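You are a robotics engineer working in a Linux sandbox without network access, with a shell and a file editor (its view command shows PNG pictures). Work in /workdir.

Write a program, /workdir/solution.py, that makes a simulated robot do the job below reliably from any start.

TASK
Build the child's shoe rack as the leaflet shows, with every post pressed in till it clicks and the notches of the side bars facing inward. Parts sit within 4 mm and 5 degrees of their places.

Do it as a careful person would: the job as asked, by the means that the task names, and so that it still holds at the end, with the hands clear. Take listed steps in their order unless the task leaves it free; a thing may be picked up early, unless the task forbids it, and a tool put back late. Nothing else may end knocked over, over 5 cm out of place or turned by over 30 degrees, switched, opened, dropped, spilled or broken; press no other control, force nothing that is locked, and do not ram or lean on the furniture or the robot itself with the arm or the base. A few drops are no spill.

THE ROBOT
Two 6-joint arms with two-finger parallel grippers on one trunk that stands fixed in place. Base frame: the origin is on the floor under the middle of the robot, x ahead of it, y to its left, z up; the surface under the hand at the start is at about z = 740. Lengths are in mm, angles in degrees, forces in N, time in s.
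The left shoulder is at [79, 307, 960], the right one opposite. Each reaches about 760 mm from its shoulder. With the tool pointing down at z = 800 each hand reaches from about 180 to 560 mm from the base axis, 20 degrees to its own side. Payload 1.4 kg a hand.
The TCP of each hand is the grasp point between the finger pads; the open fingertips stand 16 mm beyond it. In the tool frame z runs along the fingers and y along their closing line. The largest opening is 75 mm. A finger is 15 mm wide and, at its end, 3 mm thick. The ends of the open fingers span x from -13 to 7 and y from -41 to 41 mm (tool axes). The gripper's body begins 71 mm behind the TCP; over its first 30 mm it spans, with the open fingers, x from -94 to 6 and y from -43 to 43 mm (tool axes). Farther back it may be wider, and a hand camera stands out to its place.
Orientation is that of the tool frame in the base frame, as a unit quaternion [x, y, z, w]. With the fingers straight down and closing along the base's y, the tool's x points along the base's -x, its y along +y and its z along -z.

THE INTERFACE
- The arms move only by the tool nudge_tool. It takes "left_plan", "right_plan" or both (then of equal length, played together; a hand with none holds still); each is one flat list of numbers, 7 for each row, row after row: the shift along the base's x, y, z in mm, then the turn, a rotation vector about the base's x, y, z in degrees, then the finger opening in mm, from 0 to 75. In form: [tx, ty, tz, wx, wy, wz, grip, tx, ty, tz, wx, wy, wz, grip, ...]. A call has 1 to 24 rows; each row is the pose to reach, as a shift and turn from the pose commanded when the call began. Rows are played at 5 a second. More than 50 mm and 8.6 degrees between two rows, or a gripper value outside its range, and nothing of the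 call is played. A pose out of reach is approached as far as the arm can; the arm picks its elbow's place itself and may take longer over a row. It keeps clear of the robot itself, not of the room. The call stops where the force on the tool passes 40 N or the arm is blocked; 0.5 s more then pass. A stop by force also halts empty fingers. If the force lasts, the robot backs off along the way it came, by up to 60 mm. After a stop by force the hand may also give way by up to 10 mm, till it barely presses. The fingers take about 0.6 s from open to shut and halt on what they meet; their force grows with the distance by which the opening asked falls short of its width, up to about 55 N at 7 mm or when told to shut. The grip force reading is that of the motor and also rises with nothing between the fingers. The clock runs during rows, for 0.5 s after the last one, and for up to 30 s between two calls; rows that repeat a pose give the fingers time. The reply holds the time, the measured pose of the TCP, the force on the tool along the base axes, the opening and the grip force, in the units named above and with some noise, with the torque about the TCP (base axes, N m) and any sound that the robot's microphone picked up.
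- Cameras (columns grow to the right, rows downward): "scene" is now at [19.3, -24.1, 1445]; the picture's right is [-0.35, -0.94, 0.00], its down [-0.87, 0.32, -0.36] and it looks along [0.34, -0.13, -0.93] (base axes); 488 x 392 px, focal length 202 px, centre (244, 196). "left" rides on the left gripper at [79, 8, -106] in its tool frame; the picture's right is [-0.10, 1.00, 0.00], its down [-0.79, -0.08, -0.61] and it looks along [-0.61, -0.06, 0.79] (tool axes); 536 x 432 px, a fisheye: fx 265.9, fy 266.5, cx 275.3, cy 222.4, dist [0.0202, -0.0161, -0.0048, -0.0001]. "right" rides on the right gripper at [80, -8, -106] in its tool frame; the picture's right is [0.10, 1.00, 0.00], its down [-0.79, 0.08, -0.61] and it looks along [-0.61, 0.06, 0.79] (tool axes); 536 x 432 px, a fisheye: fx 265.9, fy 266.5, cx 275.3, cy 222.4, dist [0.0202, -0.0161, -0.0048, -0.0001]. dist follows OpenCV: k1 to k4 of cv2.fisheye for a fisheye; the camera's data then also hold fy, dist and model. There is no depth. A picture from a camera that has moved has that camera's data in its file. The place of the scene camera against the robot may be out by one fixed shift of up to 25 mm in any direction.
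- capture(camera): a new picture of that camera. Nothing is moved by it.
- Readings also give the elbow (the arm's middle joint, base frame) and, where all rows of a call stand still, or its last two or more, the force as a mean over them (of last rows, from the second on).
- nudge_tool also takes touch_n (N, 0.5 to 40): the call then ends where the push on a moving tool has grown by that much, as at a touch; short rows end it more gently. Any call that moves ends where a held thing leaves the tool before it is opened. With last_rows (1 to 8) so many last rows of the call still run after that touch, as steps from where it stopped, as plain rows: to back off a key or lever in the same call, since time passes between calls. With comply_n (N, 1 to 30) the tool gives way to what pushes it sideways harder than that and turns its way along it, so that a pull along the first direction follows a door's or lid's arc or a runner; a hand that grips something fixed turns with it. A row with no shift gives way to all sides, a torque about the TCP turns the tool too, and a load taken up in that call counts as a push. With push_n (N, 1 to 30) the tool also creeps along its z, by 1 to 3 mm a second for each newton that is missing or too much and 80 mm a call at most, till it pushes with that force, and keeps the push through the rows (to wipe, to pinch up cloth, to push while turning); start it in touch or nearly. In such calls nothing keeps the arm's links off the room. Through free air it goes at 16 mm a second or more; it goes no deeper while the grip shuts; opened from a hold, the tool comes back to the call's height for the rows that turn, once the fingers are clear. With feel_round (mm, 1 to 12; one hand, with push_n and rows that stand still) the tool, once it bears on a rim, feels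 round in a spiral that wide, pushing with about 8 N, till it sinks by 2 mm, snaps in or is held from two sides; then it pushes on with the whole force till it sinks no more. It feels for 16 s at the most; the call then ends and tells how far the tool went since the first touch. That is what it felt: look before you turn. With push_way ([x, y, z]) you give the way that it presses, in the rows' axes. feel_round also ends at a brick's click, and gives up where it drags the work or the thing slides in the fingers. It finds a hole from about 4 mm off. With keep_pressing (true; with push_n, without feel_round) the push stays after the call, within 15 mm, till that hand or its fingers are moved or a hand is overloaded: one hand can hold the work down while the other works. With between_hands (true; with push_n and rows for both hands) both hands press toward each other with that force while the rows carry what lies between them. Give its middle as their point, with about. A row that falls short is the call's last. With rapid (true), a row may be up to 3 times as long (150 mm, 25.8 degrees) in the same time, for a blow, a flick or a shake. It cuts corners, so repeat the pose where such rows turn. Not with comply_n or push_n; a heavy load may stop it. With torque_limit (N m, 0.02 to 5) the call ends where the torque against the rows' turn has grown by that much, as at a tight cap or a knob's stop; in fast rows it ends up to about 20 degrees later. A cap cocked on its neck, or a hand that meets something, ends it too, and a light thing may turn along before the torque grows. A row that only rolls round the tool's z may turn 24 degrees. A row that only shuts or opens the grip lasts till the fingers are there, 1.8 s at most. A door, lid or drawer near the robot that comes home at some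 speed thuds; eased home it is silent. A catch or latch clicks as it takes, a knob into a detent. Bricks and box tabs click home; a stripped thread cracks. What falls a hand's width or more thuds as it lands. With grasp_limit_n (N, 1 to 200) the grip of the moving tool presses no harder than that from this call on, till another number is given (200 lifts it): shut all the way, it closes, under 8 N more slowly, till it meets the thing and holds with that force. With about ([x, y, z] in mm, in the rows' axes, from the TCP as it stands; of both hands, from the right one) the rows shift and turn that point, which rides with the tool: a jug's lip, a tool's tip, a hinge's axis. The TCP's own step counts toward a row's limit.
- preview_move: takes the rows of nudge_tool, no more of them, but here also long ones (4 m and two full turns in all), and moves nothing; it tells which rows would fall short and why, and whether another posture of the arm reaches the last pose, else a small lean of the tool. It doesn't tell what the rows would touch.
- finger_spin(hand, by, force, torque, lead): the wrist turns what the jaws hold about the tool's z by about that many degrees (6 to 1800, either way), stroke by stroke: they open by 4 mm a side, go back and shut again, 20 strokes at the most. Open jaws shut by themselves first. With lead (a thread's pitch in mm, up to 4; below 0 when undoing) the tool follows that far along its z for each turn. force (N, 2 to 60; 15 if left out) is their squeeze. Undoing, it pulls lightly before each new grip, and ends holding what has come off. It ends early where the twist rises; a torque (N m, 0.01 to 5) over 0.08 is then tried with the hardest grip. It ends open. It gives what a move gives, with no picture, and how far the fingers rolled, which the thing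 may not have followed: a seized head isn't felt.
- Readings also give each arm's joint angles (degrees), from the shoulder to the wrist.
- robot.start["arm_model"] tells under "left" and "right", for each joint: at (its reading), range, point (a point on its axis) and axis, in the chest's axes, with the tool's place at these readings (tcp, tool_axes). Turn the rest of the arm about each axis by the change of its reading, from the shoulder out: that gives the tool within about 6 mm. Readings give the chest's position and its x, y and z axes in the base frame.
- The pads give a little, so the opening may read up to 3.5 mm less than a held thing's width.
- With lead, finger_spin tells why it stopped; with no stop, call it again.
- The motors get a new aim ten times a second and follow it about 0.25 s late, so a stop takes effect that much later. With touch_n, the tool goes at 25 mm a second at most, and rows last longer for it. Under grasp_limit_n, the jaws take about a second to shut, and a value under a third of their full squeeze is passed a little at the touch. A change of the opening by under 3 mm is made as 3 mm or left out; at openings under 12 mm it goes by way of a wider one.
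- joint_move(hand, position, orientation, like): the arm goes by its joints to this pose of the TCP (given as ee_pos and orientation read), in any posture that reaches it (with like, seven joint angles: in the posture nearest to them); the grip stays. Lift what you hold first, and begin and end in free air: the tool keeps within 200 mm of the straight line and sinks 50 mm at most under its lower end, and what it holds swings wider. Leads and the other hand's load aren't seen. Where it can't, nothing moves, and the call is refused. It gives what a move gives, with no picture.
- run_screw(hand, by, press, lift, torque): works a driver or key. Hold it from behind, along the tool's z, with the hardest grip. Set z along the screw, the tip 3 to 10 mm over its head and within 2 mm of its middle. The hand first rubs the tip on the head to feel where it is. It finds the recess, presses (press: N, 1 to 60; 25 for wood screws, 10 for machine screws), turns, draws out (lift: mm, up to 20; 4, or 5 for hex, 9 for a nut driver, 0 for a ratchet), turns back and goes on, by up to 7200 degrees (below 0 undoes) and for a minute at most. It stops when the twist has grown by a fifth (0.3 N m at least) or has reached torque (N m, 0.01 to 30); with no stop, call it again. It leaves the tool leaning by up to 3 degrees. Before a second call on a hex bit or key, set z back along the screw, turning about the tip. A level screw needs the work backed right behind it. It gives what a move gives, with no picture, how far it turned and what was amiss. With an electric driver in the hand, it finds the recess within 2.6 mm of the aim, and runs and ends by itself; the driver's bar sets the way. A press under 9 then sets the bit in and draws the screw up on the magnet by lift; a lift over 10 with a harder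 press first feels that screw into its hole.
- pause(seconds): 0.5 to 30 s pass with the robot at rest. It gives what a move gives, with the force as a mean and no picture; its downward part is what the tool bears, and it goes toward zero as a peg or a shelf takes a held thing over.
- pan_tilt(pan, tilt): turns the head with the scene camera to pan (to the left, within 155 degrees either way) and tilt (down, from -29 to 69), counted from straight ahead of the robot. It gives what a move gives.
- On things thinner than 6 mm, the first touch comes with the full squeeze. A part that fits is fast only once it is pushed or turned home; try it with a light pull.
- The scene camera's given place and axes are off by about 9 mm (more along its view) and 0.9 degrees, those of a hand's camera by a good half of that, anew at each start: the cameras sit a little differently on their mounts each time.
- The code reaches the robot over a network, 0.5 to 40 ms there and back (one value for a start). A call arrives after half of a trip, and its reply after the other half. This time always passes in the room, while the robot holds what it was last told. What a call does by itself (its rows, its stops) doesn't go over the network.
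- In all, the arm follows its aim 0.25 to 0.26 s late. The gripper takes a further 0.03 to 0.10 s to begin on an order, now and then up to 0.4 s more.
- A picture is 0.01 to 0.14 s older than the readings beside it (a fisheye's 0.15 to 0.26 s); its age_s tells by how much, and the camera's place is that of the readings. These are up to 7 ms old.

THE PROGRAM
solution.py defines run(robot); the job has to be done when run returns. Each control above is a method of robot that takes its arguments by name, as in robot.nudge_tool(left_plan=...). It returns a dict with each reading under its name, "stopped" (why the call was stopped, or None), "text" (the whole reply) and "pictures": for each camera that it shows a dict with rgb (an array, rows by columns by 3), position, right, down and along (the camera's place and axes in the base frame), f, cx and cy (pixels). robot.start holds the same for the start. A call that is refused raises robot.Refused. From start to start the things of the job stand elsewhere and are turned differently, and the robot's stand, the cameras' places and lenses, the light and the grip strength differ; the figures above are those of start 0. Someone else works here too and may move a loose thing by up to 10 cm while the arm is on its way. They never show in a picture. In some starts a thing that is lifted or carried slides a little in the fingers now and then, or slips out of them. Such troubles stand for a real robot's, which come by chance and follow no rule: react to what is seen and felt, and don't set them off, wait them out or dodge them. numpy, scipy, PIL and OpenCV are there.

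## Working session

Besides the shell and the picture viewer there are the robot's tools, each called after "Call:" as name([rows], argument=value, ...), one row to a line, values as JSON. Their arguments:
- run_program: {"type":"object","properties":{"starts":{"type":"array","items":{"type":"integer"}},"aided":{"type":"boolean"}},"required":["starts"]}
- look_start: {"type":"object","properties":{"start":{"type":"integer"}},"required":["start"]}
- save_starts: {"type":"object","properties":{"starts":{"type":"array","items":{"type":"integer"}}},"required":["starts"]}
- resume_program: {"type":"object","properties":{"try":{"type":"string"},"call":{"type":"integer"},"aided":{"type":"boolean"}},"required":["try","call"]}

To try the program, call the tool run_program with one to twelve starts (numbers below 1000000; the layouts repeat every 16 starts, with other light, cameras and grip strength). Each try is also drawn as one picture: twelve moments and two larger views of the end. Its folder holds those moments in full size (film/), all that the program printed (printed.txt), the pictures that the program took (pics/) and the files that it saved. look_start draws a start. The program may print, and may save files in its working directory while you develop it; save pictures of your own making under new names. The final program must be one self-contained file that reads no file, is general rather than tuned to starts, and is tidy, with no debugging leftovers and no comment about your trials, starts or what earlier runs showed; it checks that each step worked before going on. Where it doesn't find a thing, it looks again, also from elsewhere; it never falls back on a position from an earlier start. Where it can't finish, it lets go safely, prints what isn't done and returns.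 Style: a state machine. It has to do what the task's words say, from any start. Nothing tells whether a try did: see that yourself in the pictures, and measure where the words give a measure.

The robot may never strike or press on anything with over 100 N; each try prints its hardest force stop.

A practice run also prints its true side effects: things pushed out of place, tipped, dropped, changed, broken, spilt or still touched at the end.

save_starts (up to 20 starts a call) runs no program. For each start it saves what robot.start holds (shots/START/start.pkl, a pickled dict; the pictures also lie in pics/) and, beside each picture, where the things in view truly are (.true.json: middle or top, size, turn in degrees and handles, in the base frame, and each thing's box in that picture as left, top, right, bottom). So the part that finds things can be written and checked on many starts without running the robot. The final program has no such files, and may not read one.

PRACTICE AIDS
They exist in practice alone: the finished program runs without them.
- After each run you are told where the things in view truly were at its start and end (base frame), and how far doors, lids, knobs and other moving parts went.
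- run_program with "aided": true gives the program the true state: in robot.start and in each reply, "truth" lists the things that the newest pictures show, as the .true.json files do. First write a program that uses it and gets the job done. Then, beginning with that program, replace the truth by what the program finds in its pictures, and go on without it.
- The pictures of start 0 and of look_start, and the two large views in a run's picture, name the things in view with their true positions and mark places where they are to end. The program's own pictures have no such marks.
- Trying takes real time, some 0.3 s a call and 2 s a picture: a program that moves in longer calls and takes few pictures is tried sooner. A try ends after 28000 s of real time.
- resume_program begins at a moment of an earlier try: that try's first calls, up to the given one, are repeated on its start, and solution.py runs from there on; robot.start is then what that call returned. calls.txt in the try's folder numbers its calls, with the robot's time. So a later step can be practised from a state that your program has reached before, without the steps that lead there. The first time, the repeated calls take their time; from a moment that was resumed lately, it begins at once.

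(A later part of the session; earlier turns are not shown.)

```bash
cd /workdir && cat src/g_plan.py
```

```text
# ---------------------------------------------------------------- choosing grasps, relays and viewpoints

Grasp = collections.namedtuple("Grasp", "pose opening cost firm")
Move = collections.namedtuple("Move", "cost action hand part place tool opening partner", defaults=[None])
HOVER = 55.0
SPINS = np.array([turn("z", angle) for angle in range(0, 360, 15)])


def pinch(point, azimuth, tilt, depth):
    """A hand that has the point on the middle line of its pads, this far beyond the TCP."""
    return tool(point, azimuth, tilt) @ at(6 - 0.4 * depth, 0, -depth)


def rod_grasps(opening, rows):
    return [Grasp(flip @ pinch([0, 0, along], 0, tilt, depth), opening, cost, True)
            for along, tilt, depth, cost in rows for flip in (np.eye(4), turn("y", 180))]


def bar_grasps(opening, rows):
    return [Grasp(turn("z", side) @ at(0, 0, 21) @ turn("y", roll) @ pinch([0, along, 0], 90, tilt, depth),
                  opening, cost, not roll)
            for along, tilt, roll, depth, cost in rows for side in (0, 180)]


BAR_GRASPS = bar_grasps(38, [
    (0, 0, 0, 4, 0.1), (0, 15, 0, 4, 0), (0, 30, 0, 4, 0.3), (0, 45, 0, 4, 1), (0, -15, 0, 4, 0.6),
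    (-21, 0, 0, 4, 0.8), (-21, 30, 0, 4, 0.8), (21, 0, 0, 4, 0.8), (-46, 15, 0, 4, 2), (-46, 45, 0, 4, 3.5),
    *[(along, tilt, 0, 8, 1.2) for along in (-21, 0, 21) for tilt in (-20, -10, 0)], (33, -8, 0, 8, 2), (33, 8, 0, 8, 2),
    *[(0, tilt, side * roll, 9, roll / 6) for tilt in (0, 20) for roll in (15, 26, 37) for side in (-1, 1)]])
BAR_GRASPS += bar_grasps(27, [(along, tilt, 0, 10, 3.5) for along in (-21, 0, 21) for tilt in (-15, 10)])
BAR_GRASPS += bar_grasps(44, [(along, tilt, roll, 10, 2) for roll in (-90, 90) for along, tilt in
                              ((-48, 45), (-48, 25), (-48, 0), (-21, 35), (0, 50), (21, 35), (21, -15), (48, -20))])
GRASPS = {
    POST: rod_grasps(36, [(42, 30, 0, 0), (42, 43, 0, 0.5), (42, 15, 0, 0.8), (33, 62, 9, 3), (33, 90, 9, 5),
                          (-33, 90, 9, 5), (33, -55, 9, 4)]),
    RAIL: rod_grasps(30, [(0, 90, 6, 0), (0, 70, 6, 0.5), (0, 110, 6, 0.5), (45, 90, 6, 1), (45, 70, 6, 1.3),
                          (-45, 90, 6, 1), (0, 90, 10.5, 1.5), (45, 80, 10.5, 2.5), (-45, 90, 10.5, 2.5)]),
    MIDDLE_BAR: BAR_GRASPS, TOP_BAR: BAR_GRASPS}


def moved_with(kind, old, new, T):
    """Pose T, moved as a part has moved from old to new; a rod's turn about itself or end for end doesn't count."""
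    if kind.round:
        a, b = old[:3, 2], new[:3, 2]
        new = pose(aligned(a, np.sign(a @ b) * b)[:3, :3] @ old[:3, :3], new[:3, 3])
    return new @ inv(old) @ T


def way_in(purpose, T):
    """The direction in which a hand comes to its pose."""
    if purpose == "meet":
        return T[..., :3, 2]
    across = T[..., :3, 1] * (purpose == "pick")
    return unit(across * across[..., 2:] - UP)


class Planner:
    """Rates hand poses by reach and clearance, and finds the cheapest chain of grasps that brings a part to its seat."""

    HAND_OVER = {POST: 3.0, RAIL: 3.0, MIDDLE_BAR: 8.0, TOP_BAR: 8.0}
    SET_DOWN, CHEAP, SQUEEZE = 4.0, 4.5, 8.0

    def __init__(self, belief, room, sight, start):
        self.belief, self.room, self.sight = belief, room, sight
        self.random, self.shunned, self.whim = np.random.default_rng(2), [], 0.0
        self.fields = {hand: View(hand, start["pictures"][hand]) for hand in HANDS}
        for hand, field in self.fields.items():
            field.cover_hand(MOUNTS[hand], WIDE)
            field.open = cv2.erode(field.open, np.ones((21, 21)))

    def shun(self, move, cost):
        """Hand poses like those of a move that has failed cost more from now on."""
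        self.shunned += [(m.hand, m.tool, cost) for m in (move, move.partner) if m]

    def rate(self, hand, T, opening, purpose, part):
        """The cost of each pose in an array: infinite if the hand can't come to it."""
        kin = self.belief.kin[hand]
        q = kin.inverse(np.array([shifted(T, -d * way_in(purpose, T)) for d in (0, 0.4 * HOVER, HOVER + 10)]))
        margin = kin.margin(q).min(0)
        cost = np.where(margin > 5, (np.maximum(22 - margin, 0) / 9) ** 2, np.inf)
        if purpose != "meet":
            cost[T[:, 2, 2] > -0.25] = np.inf
        i = np.flatnonzero(np.isfinite(cost))
        if len(i):
            gaps = self.room.clearance(hand, q[:, i], opening, ignore=[part], alone=True)
            gap = np.minimum(gaps.min(0), gaps[-1] - 6)
            cost[i] += np.where(gap > -self.SQUEEZE, (np.maximum(12 - gap, 0) / 6) ** 2 + (gap < 0) * (15 - 3 * gap), np.inf)
            cost[i] += (np.maximum(22 - gaps[-1], 0) / 9) ** 2
            lever = kin.jacobian(q[0, i], T[i, :3, 3])[:, 2]
            give = np.sum(lever ** 2 / Arm.STIFFNESS, 1)
            cost[i] += (give / 5.5) ** 3 * (1 if purpose == "press" else 0.3) + 0.3 * (q[0, i, 5] / 1.5) ** 2
            if purpose == "press":
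                aim = q[0, i] - 24 * lever / Arm.STIFFNESS
                cost[i] += 12 * ((kin.margin(aim) < 0) | (self.room.own_gap(self.room.body(hand, aim, opening)) < 0))
            if part.kind.round:
                cost[i] += (1 if purpose == "meet" else 12) * T[i, 2, 1] ** 2
        for _, failed, penalty in (entry for entry in self.shunned if entry[0] == hand):
            cost += penalty * np.exp(-np.sum(((T - failed)[:, :3] / [0.5, 0.5, 0.5, 50]) ** 2, (1, 2)))
        return cost + self.whim * self.random.random(len(cost))

    def options(self, hand, part, grasps, places, purpose, used=True):
        """For each place of a part and each grasp: the cost and pose of the hand, a rod being turned as suits best."""
        spins = SPINS if part.kind.round else SPINS[:1]
        T = np.array(places)[:, None, None] @ spins @ np.array([g.pose for g in grasps])[:, None]
        cost, openings = np.full(T.shape[:3], np.inf), np.array([g.opening for g in grasps])
        for opening in set(openings):
            some = (openings == opening) & used
            cost[:, some] = self.rate(hand, T[:, some].reshape(-1, 4, 4), opening, purpose, part).reshape(cost[:, some].shape)
        return cost.min(2), np.take_along_axis(T, cost.argmin(2)[:, :, None, None, None], 2)[:, :, 0]

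    def stations(self, kind):
        """Poses in the air at which a part may go from hand to hand."""
        level = aligned(kind.axis, np.array([0, 1.0, 0])) @ at(*-kind.shape.ball[:3])
        if kind.round:
            return [at(x, 0, z) @ turn("z", yaw + end) @ level
                    for x, z in ((300, 1080), (380, 1060), (350, 1150)) for yaw in (0, -25, 25) for end in (0, 180)]
        random = np.random.default_rng(round(10 * self.whim))
        draws = random.uniform([290, -50, 1060, 0, -1, 0], [420, 50, 1170, 360, 1, 360], (400, 6))
        return [at(x, y, z) @ turn("z", yaw) @ turn("x", np.arcsin(rise) / DEG) @ turn("y", roll) @ level
                for x, y, z, yaw, rise, roll in draws]

    def spots(self, part):
        """Poses for a bar on the table, with free room round them; rods would roll away."""
        if part.kind.round:
            return []
        low, high = self.room.low + 20, self.room.high - 20
        steps = np.arange(2500)[:, None] * [0.81917, 0.67104, 0.5497] + self.whim
        places = np.r_[low, 0] + steps % 1 * np.r_[high - low, 360]
        places = np.array([at(x, y, TABLE) @ turn("z", angle) @ part.kind.rests[0] for x, y, angle in places])
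        balls = moved_balls(places, part.kind.balls)
        inside = np.all((balls[..., :2] > low) & (balls[..., :2] < high), (1, 2))
        return places[inside][self.room.distance(balls[inside] + [0, 0, 14, 0], [part]).min(1) > 13][:300]

    @staticmethod
    def apart(kind, grasps):
        """For each two grasps: nothing if both hands fit on the part at once, else infinity."""
        hands = np.array([moved_balls(g.pose, hand_balls(g.opening + 10)[0]) for g in grasps])
        if kind.round:
            hands[..., 0], hands[..., 1] = norm(hands[..., :2]), 0
        return np.array([np.where(ball_gaps(hands, balls) > 14, 0, np.inf) for balls in hands])

    def relays(self, part, grasps, value, wanted, spots, stations):
        """Lowers the value of each grasp where a spot on the table, or the other hand at a station, helps.

        Returns the first moves of these ways, and the cost of going on from each spot.
        Without stations, only the handy grasps and the wanted ones are followed up.
        """
        moves, onward, price = {}, np.zeros(0), np.array([g.cost for g in grasps])
        apart = self.apart(part.kind, grasps) if len(stations) else None
        used = {hand: wanted[hand] | (price < 1) | bool(len(stations)) for hand in HANDS}
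        air, table = ({hand: self.options(hand, part, grasps, places, purpose, used[hand]) for hand in HANDS if len(places)}
                      for places, purpose in ((stations, "meet"), (spots, "pick")))
        for _, hand in itertools.product(range(3), HANDS):
            other = OTHER[hand]
            if table:
                onward = np.min([(table[h][0] + price + value[h]).min(1) for h in HANDS], 0)
                total = table[hand][0] + onward[:, None] + self.SET_DOWN
                for g in np.flatnonzero(total.min(0) < value[hand]):
                    s = total[:, g].argmin()
                    value[hand][g] = total[s, g]
                    moves[hand, g] = Move(total[s, g], "set_down", hand, part, spots[s], table[hand][1][s, g], grasps[g].opening)
            for g in range(len(grasps)) if air else ():
                total = air[hand][0][:, g, None] + apart[g] + air[other][0] + price + value[other] + self.HAND_OVER[part.kind]
                s, k = np.unravel_index(total.argmin(), total.shape)
                if total[s, k] < value[hand][g]:
                    T, value[hand][g] = air[hand][1][s, g], total[s, k]
                    place = T @ inv(grasps[g].pose)
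                    partner = Move(0, "meet", other, part, place, air[other][1][s, k], grasps[k].opening + 10)
                    moves[hand, g] = Move(total[s, k], "hand_over", hand, part, place, T, grasps[g].opening + 10, partner)
        return moves, onward

    def helps(self, part):
        """Ever more help for a part, each with the cost above which it is worth weighing: spots, and stations."""
        spots = self.spots(part)
        if len(spots):
            yield self.CHEAP, spots, ()
        yield 12 if len(spots) else self.CHEAP, spots, self.stations(part.kind)

    def seatings(self, part, grasps, seat):
        """For each hand and grasp, the cost of bringing the part home; and the moves that do it."""
        place, value, moves = self.belief.shelf.pose @ seat.pose, {}, {}
        places = [place, place @ turn("y", 180)][:1 + part.kind.round]
        for hand in HANDS:
            cost, T = self.options(hand, part, grasps, places, "press" if part.kind is POST else "fit")
            value[hand] = cost.min(0) + [0 if g.firm else np.inf for g in grasps]
            for g, end in enumerate(cost.argmin(0)):
                moves[hand, g] = Move(value[hand][g], "fit", hand, part, place, T[end, g], grasps[g].opening)
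        return value, moves

    def pick(self, parts, seats, surcharges=None):
        """Shares the parts out among the seats: pairs of a seat and the move that takes up its part, the cheapest first."""
        grasps = GRASPS[parts[0].kind]
        price = np.array([g.cost for g in grasps])
        picks = {hand: [self.options(hand, part, grasps, [part.pose], "pick") for part in parts] for hand in HANDS}
        costs = np.array([[cost[0] + price for cost, _ in picks[hand]] for hand in HANDS])
        costs += 0 if surcharges is None else surcharges[:, None]
        wanted = dict(zip(HANDS, np.isfinite(costs).any(1)))
        values = [self.seatings(parts[0], grasps, seat)[0] for seat in seats]

        def share_out():
            totals = np.array([[costs[h] + value[hand] for h, hand in enumerate(HANDS)] for value in values])
            for s, p in zip(*linear_sum_assignment(totals.min((1, 3)).clip(max=100))):
                h, g = np.unravel_index(totals[s, :, p].argmin(), totals[s, :, p].shape)
                T = picks[HANDS[h]][p][1][0, g]
                yield seats[s], Move(totals[s, h, p, g], "pick", HANDS[h], parts[p], parts[p].pose, T, grasps[g].opening)
        plans = list(share_out())
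        for worth, *places in self.helps(parts[0]):
            if max(move.cost for _, move in plans) > worth:
                for value in values:
                    self.relays(parts[0], grasps, value, wanted, *places)
                plans = list(share_out())
        return sorted(plans, key=lambda plan: plan[1].cost)

    def carry(self, part, seat):
        """The best next move for a held part."""
        grasps = [self.present_grasp(part)] + GRASPS[part.kind]
        value, moves = self.seatings(part, grasps, seat)
        wanted = {hand: np.arange(len(grasps)) < (hand == part.hand) for hand in HANDS}
        for worth, *places in self.helps(part):
            if value[part.hand][0] > worth:
                moves.update(self.relays(part, grasps, value, wanted, *places)[0])
        return moves[part.hand, 0]

    @staticmethod
    def present_grasp(part):
        return Grasp(inv(part.pose), 46 if part.kind in BARS else GRASPS[part.kind][0].opening, np.inf, True)

    def holds(self, part, purpose):
        """Each grasp of a part where it is, for each hand, with the move that takes it."""
        grasps = GRASPS[part.kind]
        for hand in HANDS:
            cost, T = self.options(hand, part, grasps, [part.pose], purpose)
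            for g, grasp in enumerate(grasps):
                yield grasp, Move(cost[0, g] + grasp.cost, purpose, hand, part, part.pose, T[0, g], grasp.opening)

    def easiest(self, part, purpose):
        return min((move for _, move in self.holds(part, purpose)), key=lambda move: move.cost)

    def standing_aside(self, posts, bars):
        """For each loose post, a surcharge unless it is among those that most keep a hand from one of the bars."""
        gaps = np.full(len(posts), 20.0)
        for bar in bars:
            with self.room.foreseen((), (POST,)):
                move = self.easiest(bar, "pick")
            if self.easiest(bar, "pick").cost > move.cost + 3:
                q = self.belief.kin[move.hand].inverse(np.array([shifted(move.tool, rise * UP) for rise in (0, 25, HOVER)]))
                body = self.room.body(move.hand, q, move.opening).reshape(-1, 4)
                gaps = np.minimum(gaps, [ball_gaps(moved_balls(post.pose, POST.balls), body) for post in posts])
        return np.minimum((gaps - gaps.min()) / 2, 10)

    def stow(self, bar, seat, future):
        """The next move toward standing a bar where it is easy to bring to its seat in the future."""
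        grasps, moves = GRASPS[bar.kind], [Move(np.inf, "set_down", bar.hand, bar, None, None, 0)]
        with self.room.foreseen(future[0], ()):
            spots = self.spots(bar)
        with self.room.foreseen(*future):
            onward = self.relays(bar, grasps, self.seatings(bar, grasps, seat)[0], dict.fromkeys(HANDS, False), spots, ())[1]
        if bar.hand:
            holds = [(self.present_grasp(bar), moves[0]._replace(cost=0))]
        else:
            holds = sorted(self.holds(bar, "pick"), key=lambda hold: hold[1].cost)[:12]
        for grasp, move in holds if len(spots) else ():
            cost, T = self.options(move.hand, bar, [grasp], spots, "pick")
            total = move.cost + self.SET_DOWN + cost[:, 0] + onward
            s = total.argmin()
            move = move._replace(place=spots[s], tool=T[s, 0], opening=grasp.opening) if bar.hand else move
            moves.append(move._replace(cost=total[s]))
        return min(moves, key=lambda move: move.cost)

    def lookout(self, hand, points, distance, across=None, unlike=(), avoid=None, part=None):
        """A pose from which the hand's camera has the points in plain view, if possible along a given line.

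        It keeps off grazing views, which glare; and near the points, the outline of a given part is to stand out.
        """
        belief, kin, count, centre = self.belief, self.belief.kin[hand], 4000, points.mean(0)
        draws = self.random.uniform([-150, -15, -0.7, -0.8, 0.75], [150, 65, 0.7, 0.2, 1.5], (count, 5))
        azimuth, tilt, right, down, far = draws.T
        T = np.tile(np.eye(4), (count, 1, 1))
        T[:, :3, :3] = Rotation.from_euler("ZY", np.c_[azimuth, 180 - tilt], degrees=True).as_matrix()
        seen_at = apply(MOUNTS[hand], unit(np.c_[right, down, np.ones(count)]) * distance * far[:, None])
        T[:, :3, 3] = centre - (T[:, :3, :3] @ seen_at[..., None])[..., 0]
        T[0] = belief.tool(hand)
        q, cameras = kin.inverse(T), T @ MOUNTS[hand]
        P, rays = apply(np.linalg.inv(cameras), points), centre - cameras[:, :3, 3]
        shown = self.fields[hand].shows(P)
        score = -1.5 * np.abs(np.log(norm(rays) / distance)) + 0.8 * unit(P)[..., 2].min(1)
        score += 2 * np.abs(unit(rays) @ across) if across is not None else -unit(rays)[:, 2]
        score -= (np.maximum(unit(rays)[:, 2] + 0.35, 0) / 0.22) ** 2
        score -= sum(1.5 * np.exp(-norm(cameras[:, :3, 3] - eye) / 90) for eye in unlike)
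        score -= 0.15 * np.nan_to_num(norm(q - belief.angles(hand))) + 1e3 * (kin.margin(q) < 10)
        score -= np.nan_to_num(np.maximum(q[:, 4] / DEG - 125, 0) / 20) ** 2
        order = np.argsort(-score - 4 * shown.mean(1))[:500]
        order = order[score[order] > -100]
        if len(order) and avoid is not None:
            order = order[ball_gaps(self.room.body(hand, q[order], WIDE), avoid) > 55]
        order = order[self.room.clearance(hand, q[order], WIDE) > 25][:30] if len(order) else order
        for i in order:
            surroundings = self.sight.surroundings(hand, [part], cameras[i])
            shown[i] &= self.sight.unhidden(P[i] * 0.95, P[i] * 0.95, None, *surroundings)
            if part:
                X = belief.where(part)
                outline = self.sight.outline(self.fields[hand], part.kind, inv(cameras[i]) @ X, surroundings)[0]
                outline = outline[norm(apply(X, outline)[:, None] - points).min(1) < 40]
                ends = part.kind.round * np.sum(np.abs(outline[:, 2]) >= part.kind.length / 2)
                score[i] += 3 * np.tanh(len(outline) / 25) + 2 * np.tanh(ends / 3)
        return T[order[np.argmax(score[order] + 4 * shown[order].mean(1))]] if len(order) else None
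```

```bash
cd /workdir && cat > dev/x.py <<'EOF'
from ed import sub
sub('src/d_sight.py', """            floor[:3, :3] += np.outer(ray, ray) * float(__import__('os').environ.get('A', 0)) ** 2
            floor[3:, 3:] += (np.eye(3) - np.outer(unit(ray), unit(ray))) * (float(__import__('os').environ.get('B', 0)) * DEG) ** 2
""", """            floor[:3, :3] += np.outer(ray, ray) * 0.015 ** 2
            floor[3:, 3:] += (np.eye(3) - np.outer(unit(ray), unit(ray))) * (2.5 * DEG) ** 2
""",
"""            lit = out @ (self.belief.camera(view.name) @ X)[0, :3] > 0.6
            glare = lit & (sample(view.rgb, uv + (offset[:, None] + 2) * normal).min(1) > float(__import__('os').environ.get('C', 999))) & (kind in BARS)
""", """            lit = (out @ (self.belief.camera(view.name) @ X)[0, :3] > 0.6) & (kind in BARS)
            glare = lit & (sample(view.rgb, uv + (offset[:, None] + 2) * normal).min(1) > 190)
""",
"""        A rod goes by its shading, but a post that lies on the table by its hue.
""", """        A rod goes by its shading, but a post that lies on the table by its hue. Glare may eat into a bar on the
        window's side, so its outline tells little about depth.
""")
EOF
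(cd dev && python x.py); grep -n "right middle bar" runs/026_start10/trace.txt | grep -v "choose\|recover\|review" | head; awk '/fit: right middle bar/{f=1} f{print; n++} n>75{exit}' runs/026_start10/trace.txt | cut -c1-200 | sed -E 's/known 21 .*\|/|/'
```

```text
272:#249 pick: right middle bar ('right', 0.7, array([257.6, -26.9, 765.2]), array([-0.,  0., -1.]))
279:#258 carry: right middle bar 
280:#258 fit: right middle bar ('right', 0.3, array([ 376. , -199.9,  874.1]), array([-0.,  0., -1.]))
314:#284 carry: right middle bar 
315:#284 fit: right middle bar ('right', 2.4, array([ 377.6, -199.1,  876.1]), array([-0.1,  0. , -1. ]))
374:#325 carry: right middle bar 
375:#325 fit: right middle bar ('right', 6.2, array([ 381.8, -223.4,  876.5]), array([-0.1,  0. , -1. ]))
422:#359 carry: right middle bar 
423:#359 fit: right middle bar ('right', 7.6, array([ 381.6, -224.1,  875.2]), array([-0.2,  0. , -1. ]))
441:#374 secure: right middle bar 
#258 fit: right middle bar ('right', 0.3, array([ 376. , -199.9,  874.1]), array([-0.,  0., -1.]))
      #260 t=442 right 20 rows [ 378.3 -199.   921.1] F [ 0.6 -0.9  0.5] w 17.4 
    look #261 right 0.6s | shelf [-3.  
       misfit [ -0.7  -0.6 -48.2  -0.7  -2.1 -47.4] unsure 1.63
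      #264 t=449 left 22 rows [318.3 -76.5 952.4] F [-1.5  3.9 -1.7] w 74.6 
    look #265 left 0.5s | shelf [-2.9  3.5 -0.8]; middle bar [-0.5  1.9 -1.5]
       misfit [  1.1  -0.1 -44.8   1.   -2.5 -45.9] unsure 0.86
      #267 t=453 right 8 rows [ 379.6 -199.3  898.8] F [-0.5 -0.2  1.7] w 17.4 
       hovered [ -0.9  -0.3 -24.4  -0.9  -0.2 -24. ]
    look #268 right 0.5s | shelf [-2.9  3.6 -0.8]; middle bar
       misfit [ -0.7  -0.6 -24.7  -0.7  -0.6 -24.9] unsure 1.07
    look #270 left 0.5s | shelf [-2.9  3.7 -0.8]; middle bar [-1.2  1.8 -2. ]
       misfit [ -0.2   0.  -24.2  -0.2  -0.4 -23.6] unsure 0.74
       hovered [ -0.2   0.  -24.2  -0.2  -0.4 -23.6]
      #271 t=458 right 7 rows [ 377.2 -199.1  885.2] F [ 0.2 -1.4  9.1] w 17.7 
    look #272 left 0.5s | shelf [-3.1  4.  -0.8]; middle bar [-1.3  1.2 -3.7]
       misfit [  1.8   0.2 -13.7   1.6   1.4  -4.6] unsure 0.99
     press 8
      #274 t=461 right 6 rows [ 377.4 -200.5  884.2] F [-0.2  0.1 10.3] w 17.4 
      #275 t=462 right 4 rows [ 377.2 -199.9  885.8] F [0.  0.5 2.6] w 17.4 
    look #276 left 0.5s | shelf [-3.2  3.9 -0.8]; middle bar [-1.9 -0.6 -3.9]
       misfit [  2.4   1.5 -13.4   2.    3.4  -2.6] unsure 1.14
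       height 8.0
      #278 t=465 right 4 rows [ 377.2 -198.2  912.9] F [-0.1 -1.1 -3.5] w 17.4 
    look #279 left 0.4s | shelf [-3.2  3.8 -0.8]; middle bar [-2.1 -2.7 -3.9]
       misfit [  1.6   1.6 -41.    1.1   3.5 -29. ] unsure 1.05
  TROUBLE the middle bar doesn't go in
#280 recover: right middle bar 
#280 choose: right middle bar 
#280 review: right middle bar 
      #282 t=470 left 10 rows [ 275.8  133.8 1034.4] F [ 1.  -2.5  2.7] w 74.6 
    look #283 left 0.7s | shel
       misfit [  1.1   1.6 -41.3   0.7   2.6 -29.5] unsure 1.19
#284 choose: right middle bar 
#284 carry: right middle bar 
#284 fit: right middle bar ('right', 2.4, array([ 377.6, -199.1,  876.1]), array([-0.1,  0. , -1. ]))
      #285 t=474 right 9 rows [ 377.5 -193.6  920.6] F [-1.1 -0.5  0.2] w 17.4 
    look #286 right 0.7s known 21 sh0:91/346 mi11:89/19 to14:71/127 ra2:78/96 mi12:100/51 po1:95/61 to13:96/23 po6:65/63 po7:96/21 ra20:85/87 ra19:90/88 ra18:85/81 ra17:97/77 po5:75/55 ra16:102/67 ra1
       misfit [  0.1  -9.8 -45.4   0.2  -4.8 -45.3] unsure 1.71
      #289 t=480 left 10 rows [293.8 -91.4 939.4] F [-3.2  4.2 -0.8] w 74.6 
    look #290 left 0.6s | shelf [-2.9  3.5 -0.8]; middle bar [-1.2  1.2  0.1]
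       misfit [  1.5  -8.7 -45.9   1.6  -4.8 -45.9] unsure 0.88
      #292 t=484 right 8 rows [ 377.6 -198.9  898.1] F [ 0.7 -0.3  1.1] w 17.4 
      #293 t=486 right 8 rows [ 380.4 -199.6  899.8] F [0.2 0.2 1.1] w 17.4 
      #294 t=488 right 8 rows [ 377.8 -199.7  899.6] F [1.5 0.6 1.4] w 17.4 
       hovered [  1.    0.4 -26.    0.9  -0.5 -25.7]
    look #295 right 0.6s | shelf [-3.1  3.3 -0.8
       misfit [  0.5   0.1 -26.    0.4  -1.1 -25.4] unsure 1.08
    look #297 left 0.8s | shelf [-3.   3.4 -0.8]; middle bar [-0.5  1.3 -2.9]
       misfit [  0.7   1.  -22.3   0.6  -0.9 -23.7] unsure 0.76
      #298 t=493 right 8 rows [ 378.  -199.8  903.2] F [-0.1 -0.9  0.8] w 17.4 
       hovered [  0.2  -0.3 -26.8   0.3   0.4 -26.6]
      #299 t=495 right 7 rows [ 377.8 -200.6  885.6] F [0.5 0.3 8.1] w 17.7 
    look #300 left 0.7s | shelf [-1.9  2.9 -0.8]; middle bar [-1.6  1.4 -1.4]
       misfit [  2.3  -1.4 -16.    2.1   0.3  -7. ] unsure 1.13
     press 8
      #302 t=499 right 6 rows [ 378.5 -203.2  882.6] F [-1.  0.  8.] w 17.4 
      #303 t=500 right 4 rows [ 377.1 -203.5  883.8] F [-4.7 -0.5 -0.8] w 17.4 
    look #304 left 0.5s | shelf [-1.9  2.9 -0.8]; middle bar [-1.9 -0.6 -1.3]
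       misfit [  2.8   3.7 -14.2   2.3   3.5  -3. ] unsure 1.27
       height 8.6
      #306 t=503 right 4 rows [ 383.1 -200.5  901.5] F [ 0.2  0.3 -6.5] w 17.4 
    look #307 left 0.7s | shelf [ 0.1  1.2 -7.8]; middle bar [  0.6  -1.  -11.1]
       misfit [  4.6  -1.  -22.3   3.9  -4.6  -9.2] unsure 1.44
  TROUBLE the middle bar doesn't go in
#308 recover: right middle bar 
      #309 t=507 right 5 rows [ 380.4 -203.7  944.5] F [ 1.5 -0.5 -5.9] w 17.4 
#309 choose: right middle bar 
#309 review: right middle bar 
      #311 t=510 left 11 rows [250.4  69.6 974.9] F [ 2.  -3.2  1.1] w 74.6 
    look #312 left 1.1s | she
       misfit [  6.4   1.7 -65.4   6.   -1.3 -54.8] unsure 6.46
  TROUBLE the shelf is not where it was
#313 recover: right middle bar 
#313 choose: right middle bar 
#313 review: right middle bar 
```

```bash
cd /workdir && python dev/t62.py 26.10:270,272,276,297,300,304 >/dev/null; python - <<'EOF'
import pickle
for n in (270,272,276,279,297,300,304,307):
    t=pickle.load(open(f'/workdir/runs/026_start10/snaps/truth{n}.pkl','rb'))
    print(n,[(x['name'][:6],x['centre'],x['yaw'],x['tilt']) for x in t if x['name']=='bottom shelf' or x['centre'][1]<-150 and x['name']!='rack rail' and 'holder' not in x['name']])
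EOF
```

```text
270 [('bottom', [390.0, -49.0, 753.0], -93.0, 0), ('middle', [384.0, -202.0, 893.0], 88.0, 1), ('rack p', [311.0, -201.0, 807.0], -152.0, 0), ('rack p', [455.0, -207.0, 807.0], -63.0, 0)]
272 [('bottom', [390.0, -49.0, 753.0], -93.0, 0), ('middle', [382.0, -202.0, 880.0], 89.0, 5), ('rack p', [311.0, -201.0, 807.0], -152.0, 0), ('rack p', [455.0, -207.0, 807.0], -63.0, 0)]
276 [('bottom', [390.0, -49.0, 753.0], -93.0, 0), ('middle', [382.0, -202.0, 879.0], 89.0, 6), ('rack p', [311.0, -201.0, 807.0], -152.0, 0), ('rack p', [455.0, -207.0, 807.0], -63.0, 0)]
279 [('bottom', [390.0, -49.0, 753.0], -93.0, 0), ('middle', [383.0, -200.0, 906.0], 90.0, 6), ('rack p', [311.0, -201.0, 807.0], -152.0, 0), ('rack p', [455.0, -207.0, 807.0], -63.0, 0)]
297 [('bottom', [390.0, -49.0, 753.0], -93.0, 0), ('middle', [382.0, -202.0, 893.0], 88.0, 0), ('rack p', [311.0, -201.0, 807.0], -152.0, 0), ('rack p', [455.0, -207.0, 807.0], -63.0, 0)]
300 [('bottom', [390.0, -49.0, 753.0], -93.0, 0), ('middle', [382.0, -202.0, 880.0], 89.0, 5), ('rack p', [311.0, -201.0, 807.0], -152.0, 0), ('rack p', [455.0, -207.0, 807.0], -63.0, 0)]
304 [('bottom', [390.0, -49.0, 753.0], -93.0, 0), ('middle', [382.0, -204.0, 877.0], 88.0, 5), ('rack p', [311.0, -201.0, 807.0], -152.0, 0), ('rack p', [455.0, -207.0, 807.0], -63.0, 0)]
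307 [('bottom', [394.0, -51.0, 760.0], -91.0, 3), ('middle', [389.0, -201.0, 894.0], 88.0, 6), ('rack p', [318.0, -202.0, 821.0], -151.0, 2), ('rack p', [462.0, -205.0, 821.0], -61.0, 3)]
```

View /workdir/v/a.png

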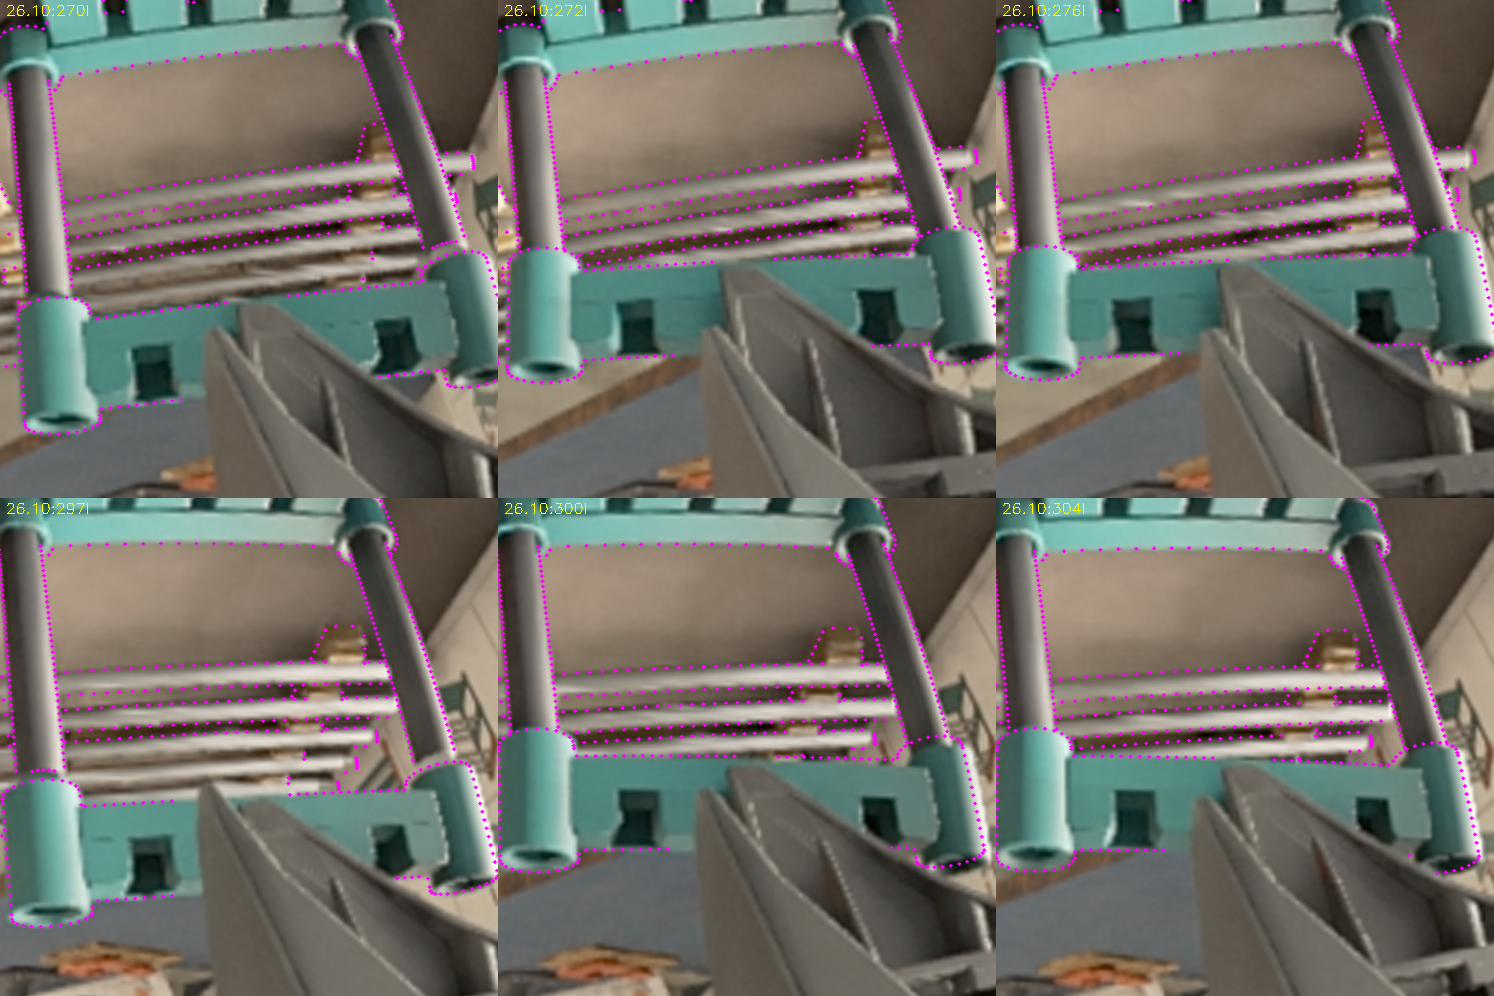

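```bash
cd /workdir && grep -n "^SEATED" src/*.py; cat > dev/t104.py <<'EOF'
from common import *
run=sys.argv[1]; f=folder(run); S=true_shelves(f)
for n in map(int,sys.argv[2:]):
    job=snap(run,n); b=job.belief; Si=inv(b.shelf.pose)
    print(n,'shelf err',apply(inv(S[n]),b.shelf.pose[:3,3]),'yaw %.2f'%(local(S[n],b.shelf.pose)[5]/DEG), 'scale?', [ (s.name[6:],(apply(Si@s.part.pose,[0,0,59])-apply(s.pose,[0,0,59]))[:2]) for s in job.steps[0] if s.part])
    p=job.move.part
    if p.hand:
        t=min((x for x in truth_of(f,n) if NAMES.get(x['name']) is p.kind),key=lambda x:norm(np.array(x['centre'])-middle(p.kind,b.where(p))))
        print('    bar',apply(Si,middle(p.kind,b.where(p))),'true',apply(inv(S[n]),t['centre']),'in hand',p.pose[:3,3],p.pose[1,:3])
EOF
python dev/t104.py 26.10 261 265 268 270 272 286 290 295 297 300
```

```text
src/b_shapes.py:191:SEATED = spread(0.3, 0.3)
261 shelf err [ 3.89  3.99 -0.82] yaw 0.37 scale? [('far left post', array([0.15, 0.68])), ('far right post', array([0.  , 0.53])), ('near left post', array([0.04, 0.1 ])), ('near right post', array([-0.,  0.]))]
    bar [-156.17   -1.46  173.95] true [-151.96    0.11  175.  ] in hand [-4.81 -0.   27.01] [1. 0. 0.]
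265 shelf err [ 3.58  3.21 -0.79] yaw 0.64 scale? [('far left post', array([0.18, 0.74])), ('far right post', array([0.  , 0.51])), ('near left post', array([0.04, 0.09])), ('near right post', array([-0.,  0.]))]
    bar [-152.96   -0.05  174.79] true [-152.01    1.1   174.  ] in hand [-5.85  0.02 25.83] [ 1.  0. -0.]
268 shelf err [ 3.62  3.1  -0.78] yaw 0.68 scale? [('far left post', array([0.19, 0.74])), ('far right post', array([0.03, 0.42])), ('near left post', array([0.04, 0.09])), ('near right post', array([0.01, 0.15]))]
    bar [-154.72   -0.81  152.16] true [-152.91   -0.94  153.  ] in hand [-4.61 -0.52 27.26] [1.   0.01 0.01]
270 shelf err [ 3.63  3.14 -0.76] yaw 0.71 scale? [('far left post', array([0.2 , 0.77])), ('far right post', array([0.03, 0.41])), ('near left post', array([0.04, 0.08])), ('near right post', array([0.01, 0.15]))]
    bar [-154.38   -0.55  152.8 ] true [-152.91   -0.94  153.  ] in hand [-4.94 -0.54 26.72] [1.   0.01 0.01]
272 shelf err [ 3.72  3.12 -0.76] yaw 0.71 scale? [('far left post', array([0.2 , 0.76])), ('far right post', array([0.03, 0.41])), ('near left post', array([0.03, 0.08])), ('near right post', array([0.02, 0.23]))]
    bar [-154.13    2.16  138.38] true [-153.01    1.06  140.  ] in hand [-4.63 -0.76 27.66] [1.   0.01 0.01]
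286 shelf err [ 4.21  2.95 -0.77] yaw 0.66 scale? [('far left post', array([0.16, 0.79])), ('far right post', array([0.04, 0.38])), ('near left post', array([0.03, 0.08])), ('near right post', array([0.02, 0.23]))]
    bar [-151.32    1.12  171.62] true [-146.01    1.38  174.  ] in hand [-7.59 -0.   28.37] [1. 0. 0.]
290 shelf err [ 3.58  3.37 -0.76] yaw 0.56 scale? [('far left post', array([0.2 , 0.85])), ('far right post', array([0.05, 0.38])), ('near left post', array([0.04, 0.05])), ('near right post', array([0.03, 0.26]))]
    bar [-147.72    0.87  172.83] true [-146.01    1.38  173.  ] in hand [-7.47  0.02 25.7 ] [1. 0. 0.]
295 shelf err [ 3.54  3.13 -0.77] yaw 0.60 scale? [('far left post', array([0.2 , 0.85])), ('far right post', array([0.05, 0.39])), ('near left post', array([0.04, 0.06])), ('near right post', array([0.02, 0.28]))]
    bar [-155.01    1.11  153.85] true [-153.01    1.06  153.  ] in hand [-6.59 -0.33 24.64] [1.   0.01 0.  ]
297 shelf err [ 3.35  3.35 -0.76] yaw 0.60 scale? [('far left post', array([0.23, 0.93])), ('far right post', array([-0.01,  0.47])), ('near left post', array([0.04, 0.05])), ('near right post', array([0.04, 0.25]))]
    bar [-154.49    0.63  153.71] true [-153.01    1.06  153.  ] in hand [-7.04 -0.38 25.08] [1.   0.01 0.  ]
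300 shelf err [ 3.48  3.28 -0.77] yaw 0.57 scale? [('far left post', array([0.22, 0.91])), ('far right post', array([0.  , 0.46])), ('near left post', array([0.04, 0.06])), ('near right post', array([0.03, 0.27]))]
    bar [-155.92    0.42  137.08] true [-153.01    1.06  140.  ] in hand [-6.87 -0.57 27.91] [1.   0.01 0.01]
```

```bash
cd /workdir && cat > dev/t105.py <<'EOF'
from common import *
# each lowering of a bar: true offsets at hover, state after the glide, after pushes
for f in sorted(glob.glob('/workdir/runs/02[456]_*')):
    run=f.split('/')[-1]; run=run[1:3]+'.'+run.split('start')[1]; S=true_shelves(f)
    T=open(f+'/trace.txt').read(); 
    for m in re.finditer(r'#(\d+) fit: ((left|right) (middle|top) bar) .*?\n(.*?)\n(#\d+ (\w+):)',T,re.S):
        body=m[5]; looks=[(int(x[1]),x[2],x.start()) for x in re.finditer(r'look #(\d+) (\w+)',body)]; lasth=body.rfind('hovered')
        if lasth<0: continue
        seat=next(s for st in leaflet() for s in st if s.name==m[2]); out=''
        pre=[l for l in looks if l[2]<lasth][-1:]; post=[l for l in looks if l[2]>lasth]
        for n,h,_ in pre+post:
            try: c=[x for x in truth_of(f,n) if NAMES.get(x['name']) is seat.kind]
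            except Exception: continue
            if not c or S.get(n) is None: out+=' | ?'; continue
            d,t=min(((apply(inv(S[n]),x['centre'])-apply(seat.pose,seat.kind.shape.ball[:3]),x) for x in c),key=lambda a:norm(a[0]))
            yaw=(t['yaw']-heading(S[n][:3,0])+90)%180-90
            out+=' | %4.1f %4.1f z%2.0f y%4.1f t%d'%(*d,yaw,t['tilt'])
        if 'press' in body or m[7]!='secure': print(run,m[1],m[2][0]+m[4][0],out,'P'*body.count('press'),m[7][:3])
        else: print('easy')
EOF
python dev/t105.py > /tmp/a.txt; grep -c easy /tmp/a.txt; grep -v easy /tmp/a.txt | cut -c1-170
```

```text
117
24.14 473 lt  |  0.0 -0.7 z26 y-0.8 t1 |  0.0  0.3 z13 y-0.8 t2 | -0.0  2.3 z 1 y-0.8 t1 P sec
24.6 485 lt  | -1.0  0.8 z25 y-0.5 t1 |  1.1 -0.2 z12 y-0.5 t2 |  1.0  1.8 z 1 y-0.5 t1 P sec
24.6 521 rt  |  0.9  1.8 z25 y 0.5 t0 |  0.9  0.8 z 7 y 0.5 t1 | -0.1  1.8 z 1 y 0.5 t1 P sec
25.1 555 rt  |  0.0 -0.1 z25 y 0.2 t0 |  0.0 -0.1 z10 y 0.2 t2 | -1.9  2.0 z 1 y 0.2 t1 P sec
25.10 553 rt  |  3.3 -0.4 z24 y 0.7 t1 |  0.3 -0.5 z 8 y 0.7 t2 |  0.3  0.5 z-0 y 0.7 t1 | -0.7  0.4 z31 y 0.7 t1 P rec
25.10 585 rt  |  2.3 -0.4 z26 y 1.7 t2 |  5.4 -1.3 z14 y 2.7 t4 |  5.4 -1.3 z14 y 2.7 t4 |  4.3  0.7 z12 y 2.7 t6 |  4.3  0.7 z32 y 2.7 t5 PP rec
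25.10 617 rt  |  3.4 -1.4 z27 y 2.7 t2 |  9.4 -1.1 z15 y 3.7 t4 | 10.4 -1.1 z15 y 3.7 t4 |  9.3 -0.1 z13 y 3.7 t5 | 10.3  0.9 z36 y 3.7 t5 PP rec
25.10 652 rt  |  6.4 -1.2 z27 y 3.7 t3 |  4.4 -1.3 z15 y 3.7 t5 |  4.4 -1.3 z14 y 3.7 t5 |  2.3  0.6 z12 y 3.7 t6 |  3.4 -1.4 z32 y 4.7 t6 PP rec
25.10 683 rt  |  6.3 -0.2 z28 y 2.7 t3 | 12.1  4.0 z16 y 2.7 t7 | 12.1  4.0 z33 y 3.7 t7  rec
25.4 579 rt  |  0.4  1.2 z25 y 0.2 t0 |  5.2 -4.2 z12 y 1.2 t3 |  6.0 -3.1 z34 y 1.2 t3  rec
26.10 258 rm  |  2.1 -0.9 z25 y 0.6 t1 |  2.0  1.1 z12 y 1.6 t5 |  2.0  1.1 z11 y 1.6 t6 |  4.0  0.2 z38 y 2.6 t6 P rec
26.10 284 rm  |  2.0  1.1 z25 y 0.6 t0 |  2.0  1.1 z12 y 1.6 t5 | -0.0  1.0 z 9 y 0.6 t5 |  4.9  2.4 z26 y-1.0 t6 P rec
26.10 325 rm  |  3.0  0.1 z26 y 1.0 t1 |  6.0  1.1 z18 y 1.0 t0 |  6.0  1.1 z18 y 1.0 t0 |  6.0  1.1 z18 y 1.0 t0 |  8.0  0.2 z35 y 2.0 t0 PP rec
26.10 702 rt  |  2.1 -0.9 z24 y 1.0 t1 |  3.1 -0.9 z15 y 2.0 t3 |  3.1 -0.9 z15 y 2.0 t3 |  6.0  1.1 z35 y 2.0 t3 P rec
26.10 731 rt  |  4.1 -0.9 z25 y-0.0 t1 |  4.1 -0.9 z15 y 2.0 t3 |  4.1 -0.9 z14 y 2.0 t3 |  4.0  1.1 z34 y 2.0 t3 P rec
26.10 757 rt  |  2.0  0.1 z24 y 1.0 t0 |  6.1 -0.9 z18 y 2.0 t1 |  6.1 -0.9 z18 y 2.0 t1 |  6.1 -0.9 z18 y 2.0 t1 |  7.0  0.2 z34 y 2.0 t1 PP rec
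26.10 792 rt  |  2.0  0.1 z25 y 1.0 t1 |  2.1 -0.9 z13 y 1.0 t2 |  1.0  1.1 z-0 y 1.0 t0 P sec
26.3 254 lm  | -0.0  0.1 z23 y-0.8 t1 | -3.0 -0.4 z17 y-1.8 t1 | -3.0 -0.4 z17 y-1.8 t1 | -3.8 -1.6 z36 y-1.8 t1 P rec
```

```bash
cd /workdir && python dev/t66.py b 26.10 25.10 | cut -c1-220;  python dev/t66.py p 26.10 | cut -c1-220; python - <<'EOF'
import sys; sys.path.insert(0,'/workdir/dev')
from common import *
for run,n in (('26.10',270),('25.10',268),('26.3',235),('26.11',189),('26.12',187)):
    b=snap(run,n).belief
    for h in HANDS:
        d=local(MOUNTS[h],b.mounts[h]); print(run,h,d[:3],d[3:]/DEG,'sd',np.sqrt(np.diag(b.P)[b.lenses[h]])/[1,1,1,DEG,DEG,DEG])
EOF
sed -n '/def find_fingers/,/^    def [a-z]/p' src/d_sight.py
```

```text
26.10 right middle bar      r | 261r [-1.2 -0.4  0.7] u1.7 y-0.2 | 265l [-0.3 -0.1 -0.2] u1.0 y-0.0 | 268r [-0.3  0.1 -0.1] u1.2 y0.0 | 270l [-0.2  0.6 -0.6] u1.0 y-0.0 FAIL
26.10 left middle bar       r | 392r [-1.3 -0.1 -1.1] u1.9 y-0.8 | 396l [-1.2  0.2 -0.2] u1.0 y-0.6 | 400r [-1.6  0.2 -0.0] u1.2 y0.0 | 402l [-2.0 -0.0 -0.3] u0.9 y0.0 OK
26.10 left top bar          l | 667l [ 0.7  0.1 -0.3] u1.8 y0.1 | 671r [ 0.9  0.2  0.4] u1.1 y0.1 | 675l [ 0.3 -0.3  0.5] u1.2 y0.5 | 677r [ 0.4 -0.1  0.5] u1.0 y0.4 OK
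26.10 right top bar         r | 706r [-1.2 -0.4  1.0] u1.9 y0.0 | 710l [-1.3  0.5  0.3] u1.0 y0.0 | 713r [-1.4  0.5  1.5] u1.2 y-0.4 | 715l [-1.4  0.9  0.4] u1.0 y-0.3 FAIL
25.10 right middle bar      r | 228r [ 0.3 -0.4 -0.5] u1.7 y-0.1 | 232l [-0.2  0.5  0.1] u1.0 y-0.1 | 238r [-0.3  0.6 -0.0] u1.2 y-0.2 | 240l [-0.6  0.8 -0.4] u0.9 y-0.2 OK
25.10 left middle bar       r | 264r [-1.1 -1.0 -0.2] u1.8 y-0.5 | 268l [-1.1 -0.3  1.3] u1.0 y-0.5 | 274r [-1.0 -0.8  0.7] u1.2 y-0.8 | 276l [-1.0 -0.9  0.7] u0.9 y-0.8 OK
25.10 right top bar         r | 556r [-1.3  1.0  1.5] u1.9 y-0.5 | 560l [-1.2  0.2  0.3] u1.1 y-0.3 | 563r [-1.5  0.4  1.3] u1.3 y-0.3 | 565l [-1.5  0.9  0.5] u1.1 y-0.3 FAIL
25.10 left top bar          l | 766l [-0.3 -2.0 -0.9] u1.9 y0.3 | 770r [-0.5 -1.6  1.0] u1.2 y0.2 | 775l [-0.3 -1.1  1.5] u1.3 y-0.3 | 777r [-0.3 -0.5  0.8] u1.1 y-0.3 OK
25.10 right top bar         r | 811r [-1.2 -0.3  3.9] u1.9 y-0.8 | 815l [-0.8 -1.0  0.9] u1.7 y-0.9 | 819l [-0.6 -0.1 -3.1] u1.3 y-1.1 | 823r [-0.9 -0.4  0.2] u1.4 y-1.0 | 825l [-0.8 -0.1 -3.2] u1.3 y-1.0 OK
mean [-0.81  0.18 -0.18  1.02 -0.28] std [ 0.71  0.61  1.17  0.12  0.40] lateral rms 1.25 max 2.03
26.10 lower far left post   l | 71l [-0.5  0.7  0.4] u5.7 y0.0 | 75r [ 1.8 -6.7  0.6] u1.1 y0.0 | 78r [ 1.0 -6.4  0.1] u1.0 y0.0 | 82r [ 1.5 -6.9  0.1] u1.0 y0.0 | 88l [ 1.0 -6.3 -0.4] u1.8 y0.0 | 90r [ 1.2 -6.2 -0.6] u2
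26.10 lower far right post  r | 159r [-0.4 -0.8  1.9] u6.1 y0.0 | 163l [-2.4 -0.2 -0.5] u1.1 y0.0 | 167r [-2.5 -0.5 -0.3] u2.0 y0.0 | 169l [-1.8 -0.4 -0.4] u1.1 y0.0 OK
26.10 lower near left post  l | 188l [ 0.2  1.9  2.0] u5.6 y0.0 | 192r [-1.1 -1.0  0.1] u0.9 y0.0 | 195l [-0.6 -0.8  0.2] u1.9 y0.0 | 197r [-0.7 -1.0  0.1] u0.9 y0.0 | 200r [ 0.2 -1.0  0.1] u3.5 y0.0 OK
26.10 lower near right post l | 222l [ 0.3  0.6  0.1] u5.7 y0.0 FAIL
26.10 upper far left post   l | 509l inhand [15.6 -0.1 34.8] uz5.2 | 513r inhand [15.0 -0.1 35.6] uz1.8 | 516l inhand [15.0 -0.1 35.5] uz2.3 | 518r inhand [15.0 -0.1 35.5] uz2.8 | 521r inhand [15.4 -0.1 35.6] uz1.7 | 526
26.10 upper far right post  r | 552r inhand [ 26.9   0.1  25.1] uz5.3 | 555l inhand [ 26.9   0.1  25.2] uz5.3 | 558l inhand [ 26.9   0.1  25.2] uz5.3 | 561l inhand [ 26.9   0.1  25.2] uz5.3 FAIL
26.10 upper near left post  l | 602l inhand [ 12.9   0.0  36.9] uz5.2 | 606r inhand [ 13.0   0.0  38.5] uz2.0 | 610l inhand [ 13.1   0.1  38.5] uz2.5 | 612r inhand [ 13.0   0.1  38.6] uz2.9 OK
26.10 upper near right post l | 632l [-0.1 -0.1  2.4] u5.7 y0.0 | 636r [ 0.4 -0.7  1.0] u1.1 y0.0 | 640l [ 1.1 -0.1  1.1] u1.9 y0.0 | 642r [ 1.4  0.1  0.9] u0.9 y0.0 OK
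mean [ 0.31 -0.34 -0.15  2.54  0.00] std [ 1.18  0.61  0.80  1.86  0.00] lateral rms 1.41 max 1.84
26.10 left [ 1.6  -0.1   1.01] [-0.2  -0.65 -0.03] sd [0.32 0.31 0.35 0.06 0.11 0.11]
26.10 right [ 2.72  1.36 -7.02] [ 0.2  -0.05 -0.24] sd [0.37 0.32 0.37 0.08 0.12 0.12]
25.10 left [ 1.38 -0.4   1.64] [-0.19 -0.62 -0.12] sd [0.33 0.3  0.34 0.06 0.12 0.12]
25.10 right [ 3.25  1.1  -7.17] [ 0.06 -0.14 -0.31] sd [0.36 0.33 0.37 0.08 0.12 0.12]
26.3 left [ 1.67 -5.43  0.04] [0.23 0.18 0.05] sd [0.33 0.32 0.35 0.06 0.11 0.11]
26.3 right [ 0.59  2.67 11.91] [0.12 0.09 0.19] sd [0.33 0.3  0.34 0.08 0.11 0.11]
26.11 left [-0.08  3.19 -6.01] [-0.11 -0.41  0.1 ] sd [0.39 0.38 0.45 0.1  0.14 0.12]
26.11 right [ 4.54 -3.   -2.66] [ 0.18 -0.22 -0.05] sd [0.39 0.34 0.44 0.1  0.12 0.12]
26.12 left [ -2.09   2.23 -13.2 ] [-0.05 -0.35  0.39] sd [0.35 0.36 0.37 0.08 0.12 0.12]
26.12 right [-6.08  1.6  11.21] [ 0.64  0.11 -0.06] sd [0.38 0.33 0.46 0.11 0.13 0.11]
    def find_fingers(self, hand, views):
        """Measures how the camera sits on its hand from the open fingers, which stay put in all its pictures."""
        view, edges = views[0], finger_edges()
        images = [cv2.GaussianBlur(np.sqrt(v.rgb + 10), (0, 0), 0.8) for v in views]
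        slopes = [(cv2.Sobel(image, -1, 1, 0) / 8, cv2.Sobel(image, -1, 0, 1) / 8) for image in images]

        def strength(uv, normal, used):
            return np.mean([np.minimum(norm(sample(dx, uv) * normal[..., :1] + sample(dy, uv) * normal[..., 1:]), 0.8)
                            for dx, dy in used], 0)
        points, tangents = edges.reshape(-1, 3), np.gradient(edges, axis=1).reshape(-1, 3)
        start = inv(MOUNTS[hand])
        out = unit(np.cross(tangents, points - MOUNTS[hand][:3, 3]))
        normal = view.linearise(start, points, out)[1]
        shifts = np.array(list(itertools.product(np.arange(-9, 9.1, 0.9), np.arange(-9, 9.1, 0.9), range(-20, 21, 2))))
        uv = view.pixels(apply(start, points[::3]) + shifts[:, None])
        X = shifted(start, shifts[np.minimum(strength(uv, normal[::3], slopes[:3]), 0.45).mean(1).argmax()])
        for reach in (3, 2.5, 2, 1.5, 1.5):
            uv, normal, moves = view.linearise(X, points, out)
            steps = np.arange(-reach, reach + 0.01, 0.125)
            profile = strength(uv[:, None] + steps[:, None] * normal[:, None], normal[:, None], slopes)
            offset = steps[profile.argmax(1)]
            weight = (np.abs(offset) < reach) * (profile.max(1) > 0.2) / (1 + (3 * offset / reach) ** 2)
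            J = (normal[:, None] @ moves)[:, 0] @ adjoint(inv(X))
            H, prior = J.T @ (weight[:, None] * J), np.linalg.inv(spread(10, 0.35))
            x = np.linalg.solve(H + prior, J.T @ (weight * offset) + prior @ local(inv(start), inv(X)))
            X = twist(x) @ X
        if weight.mean() > 0.3:
            blunt = np.linalg.inv(np.eye(6) + H @ spread(np.array([1.2, 1.2, 2.5]) / len(views) ** 1.5, 0.1))
            self.belief.observe_mount(hand, inv(X), blunt @ H, blunt @ J.T @ (weight * (offset - J @ x)))
        return weight.mean() > 0.3
```

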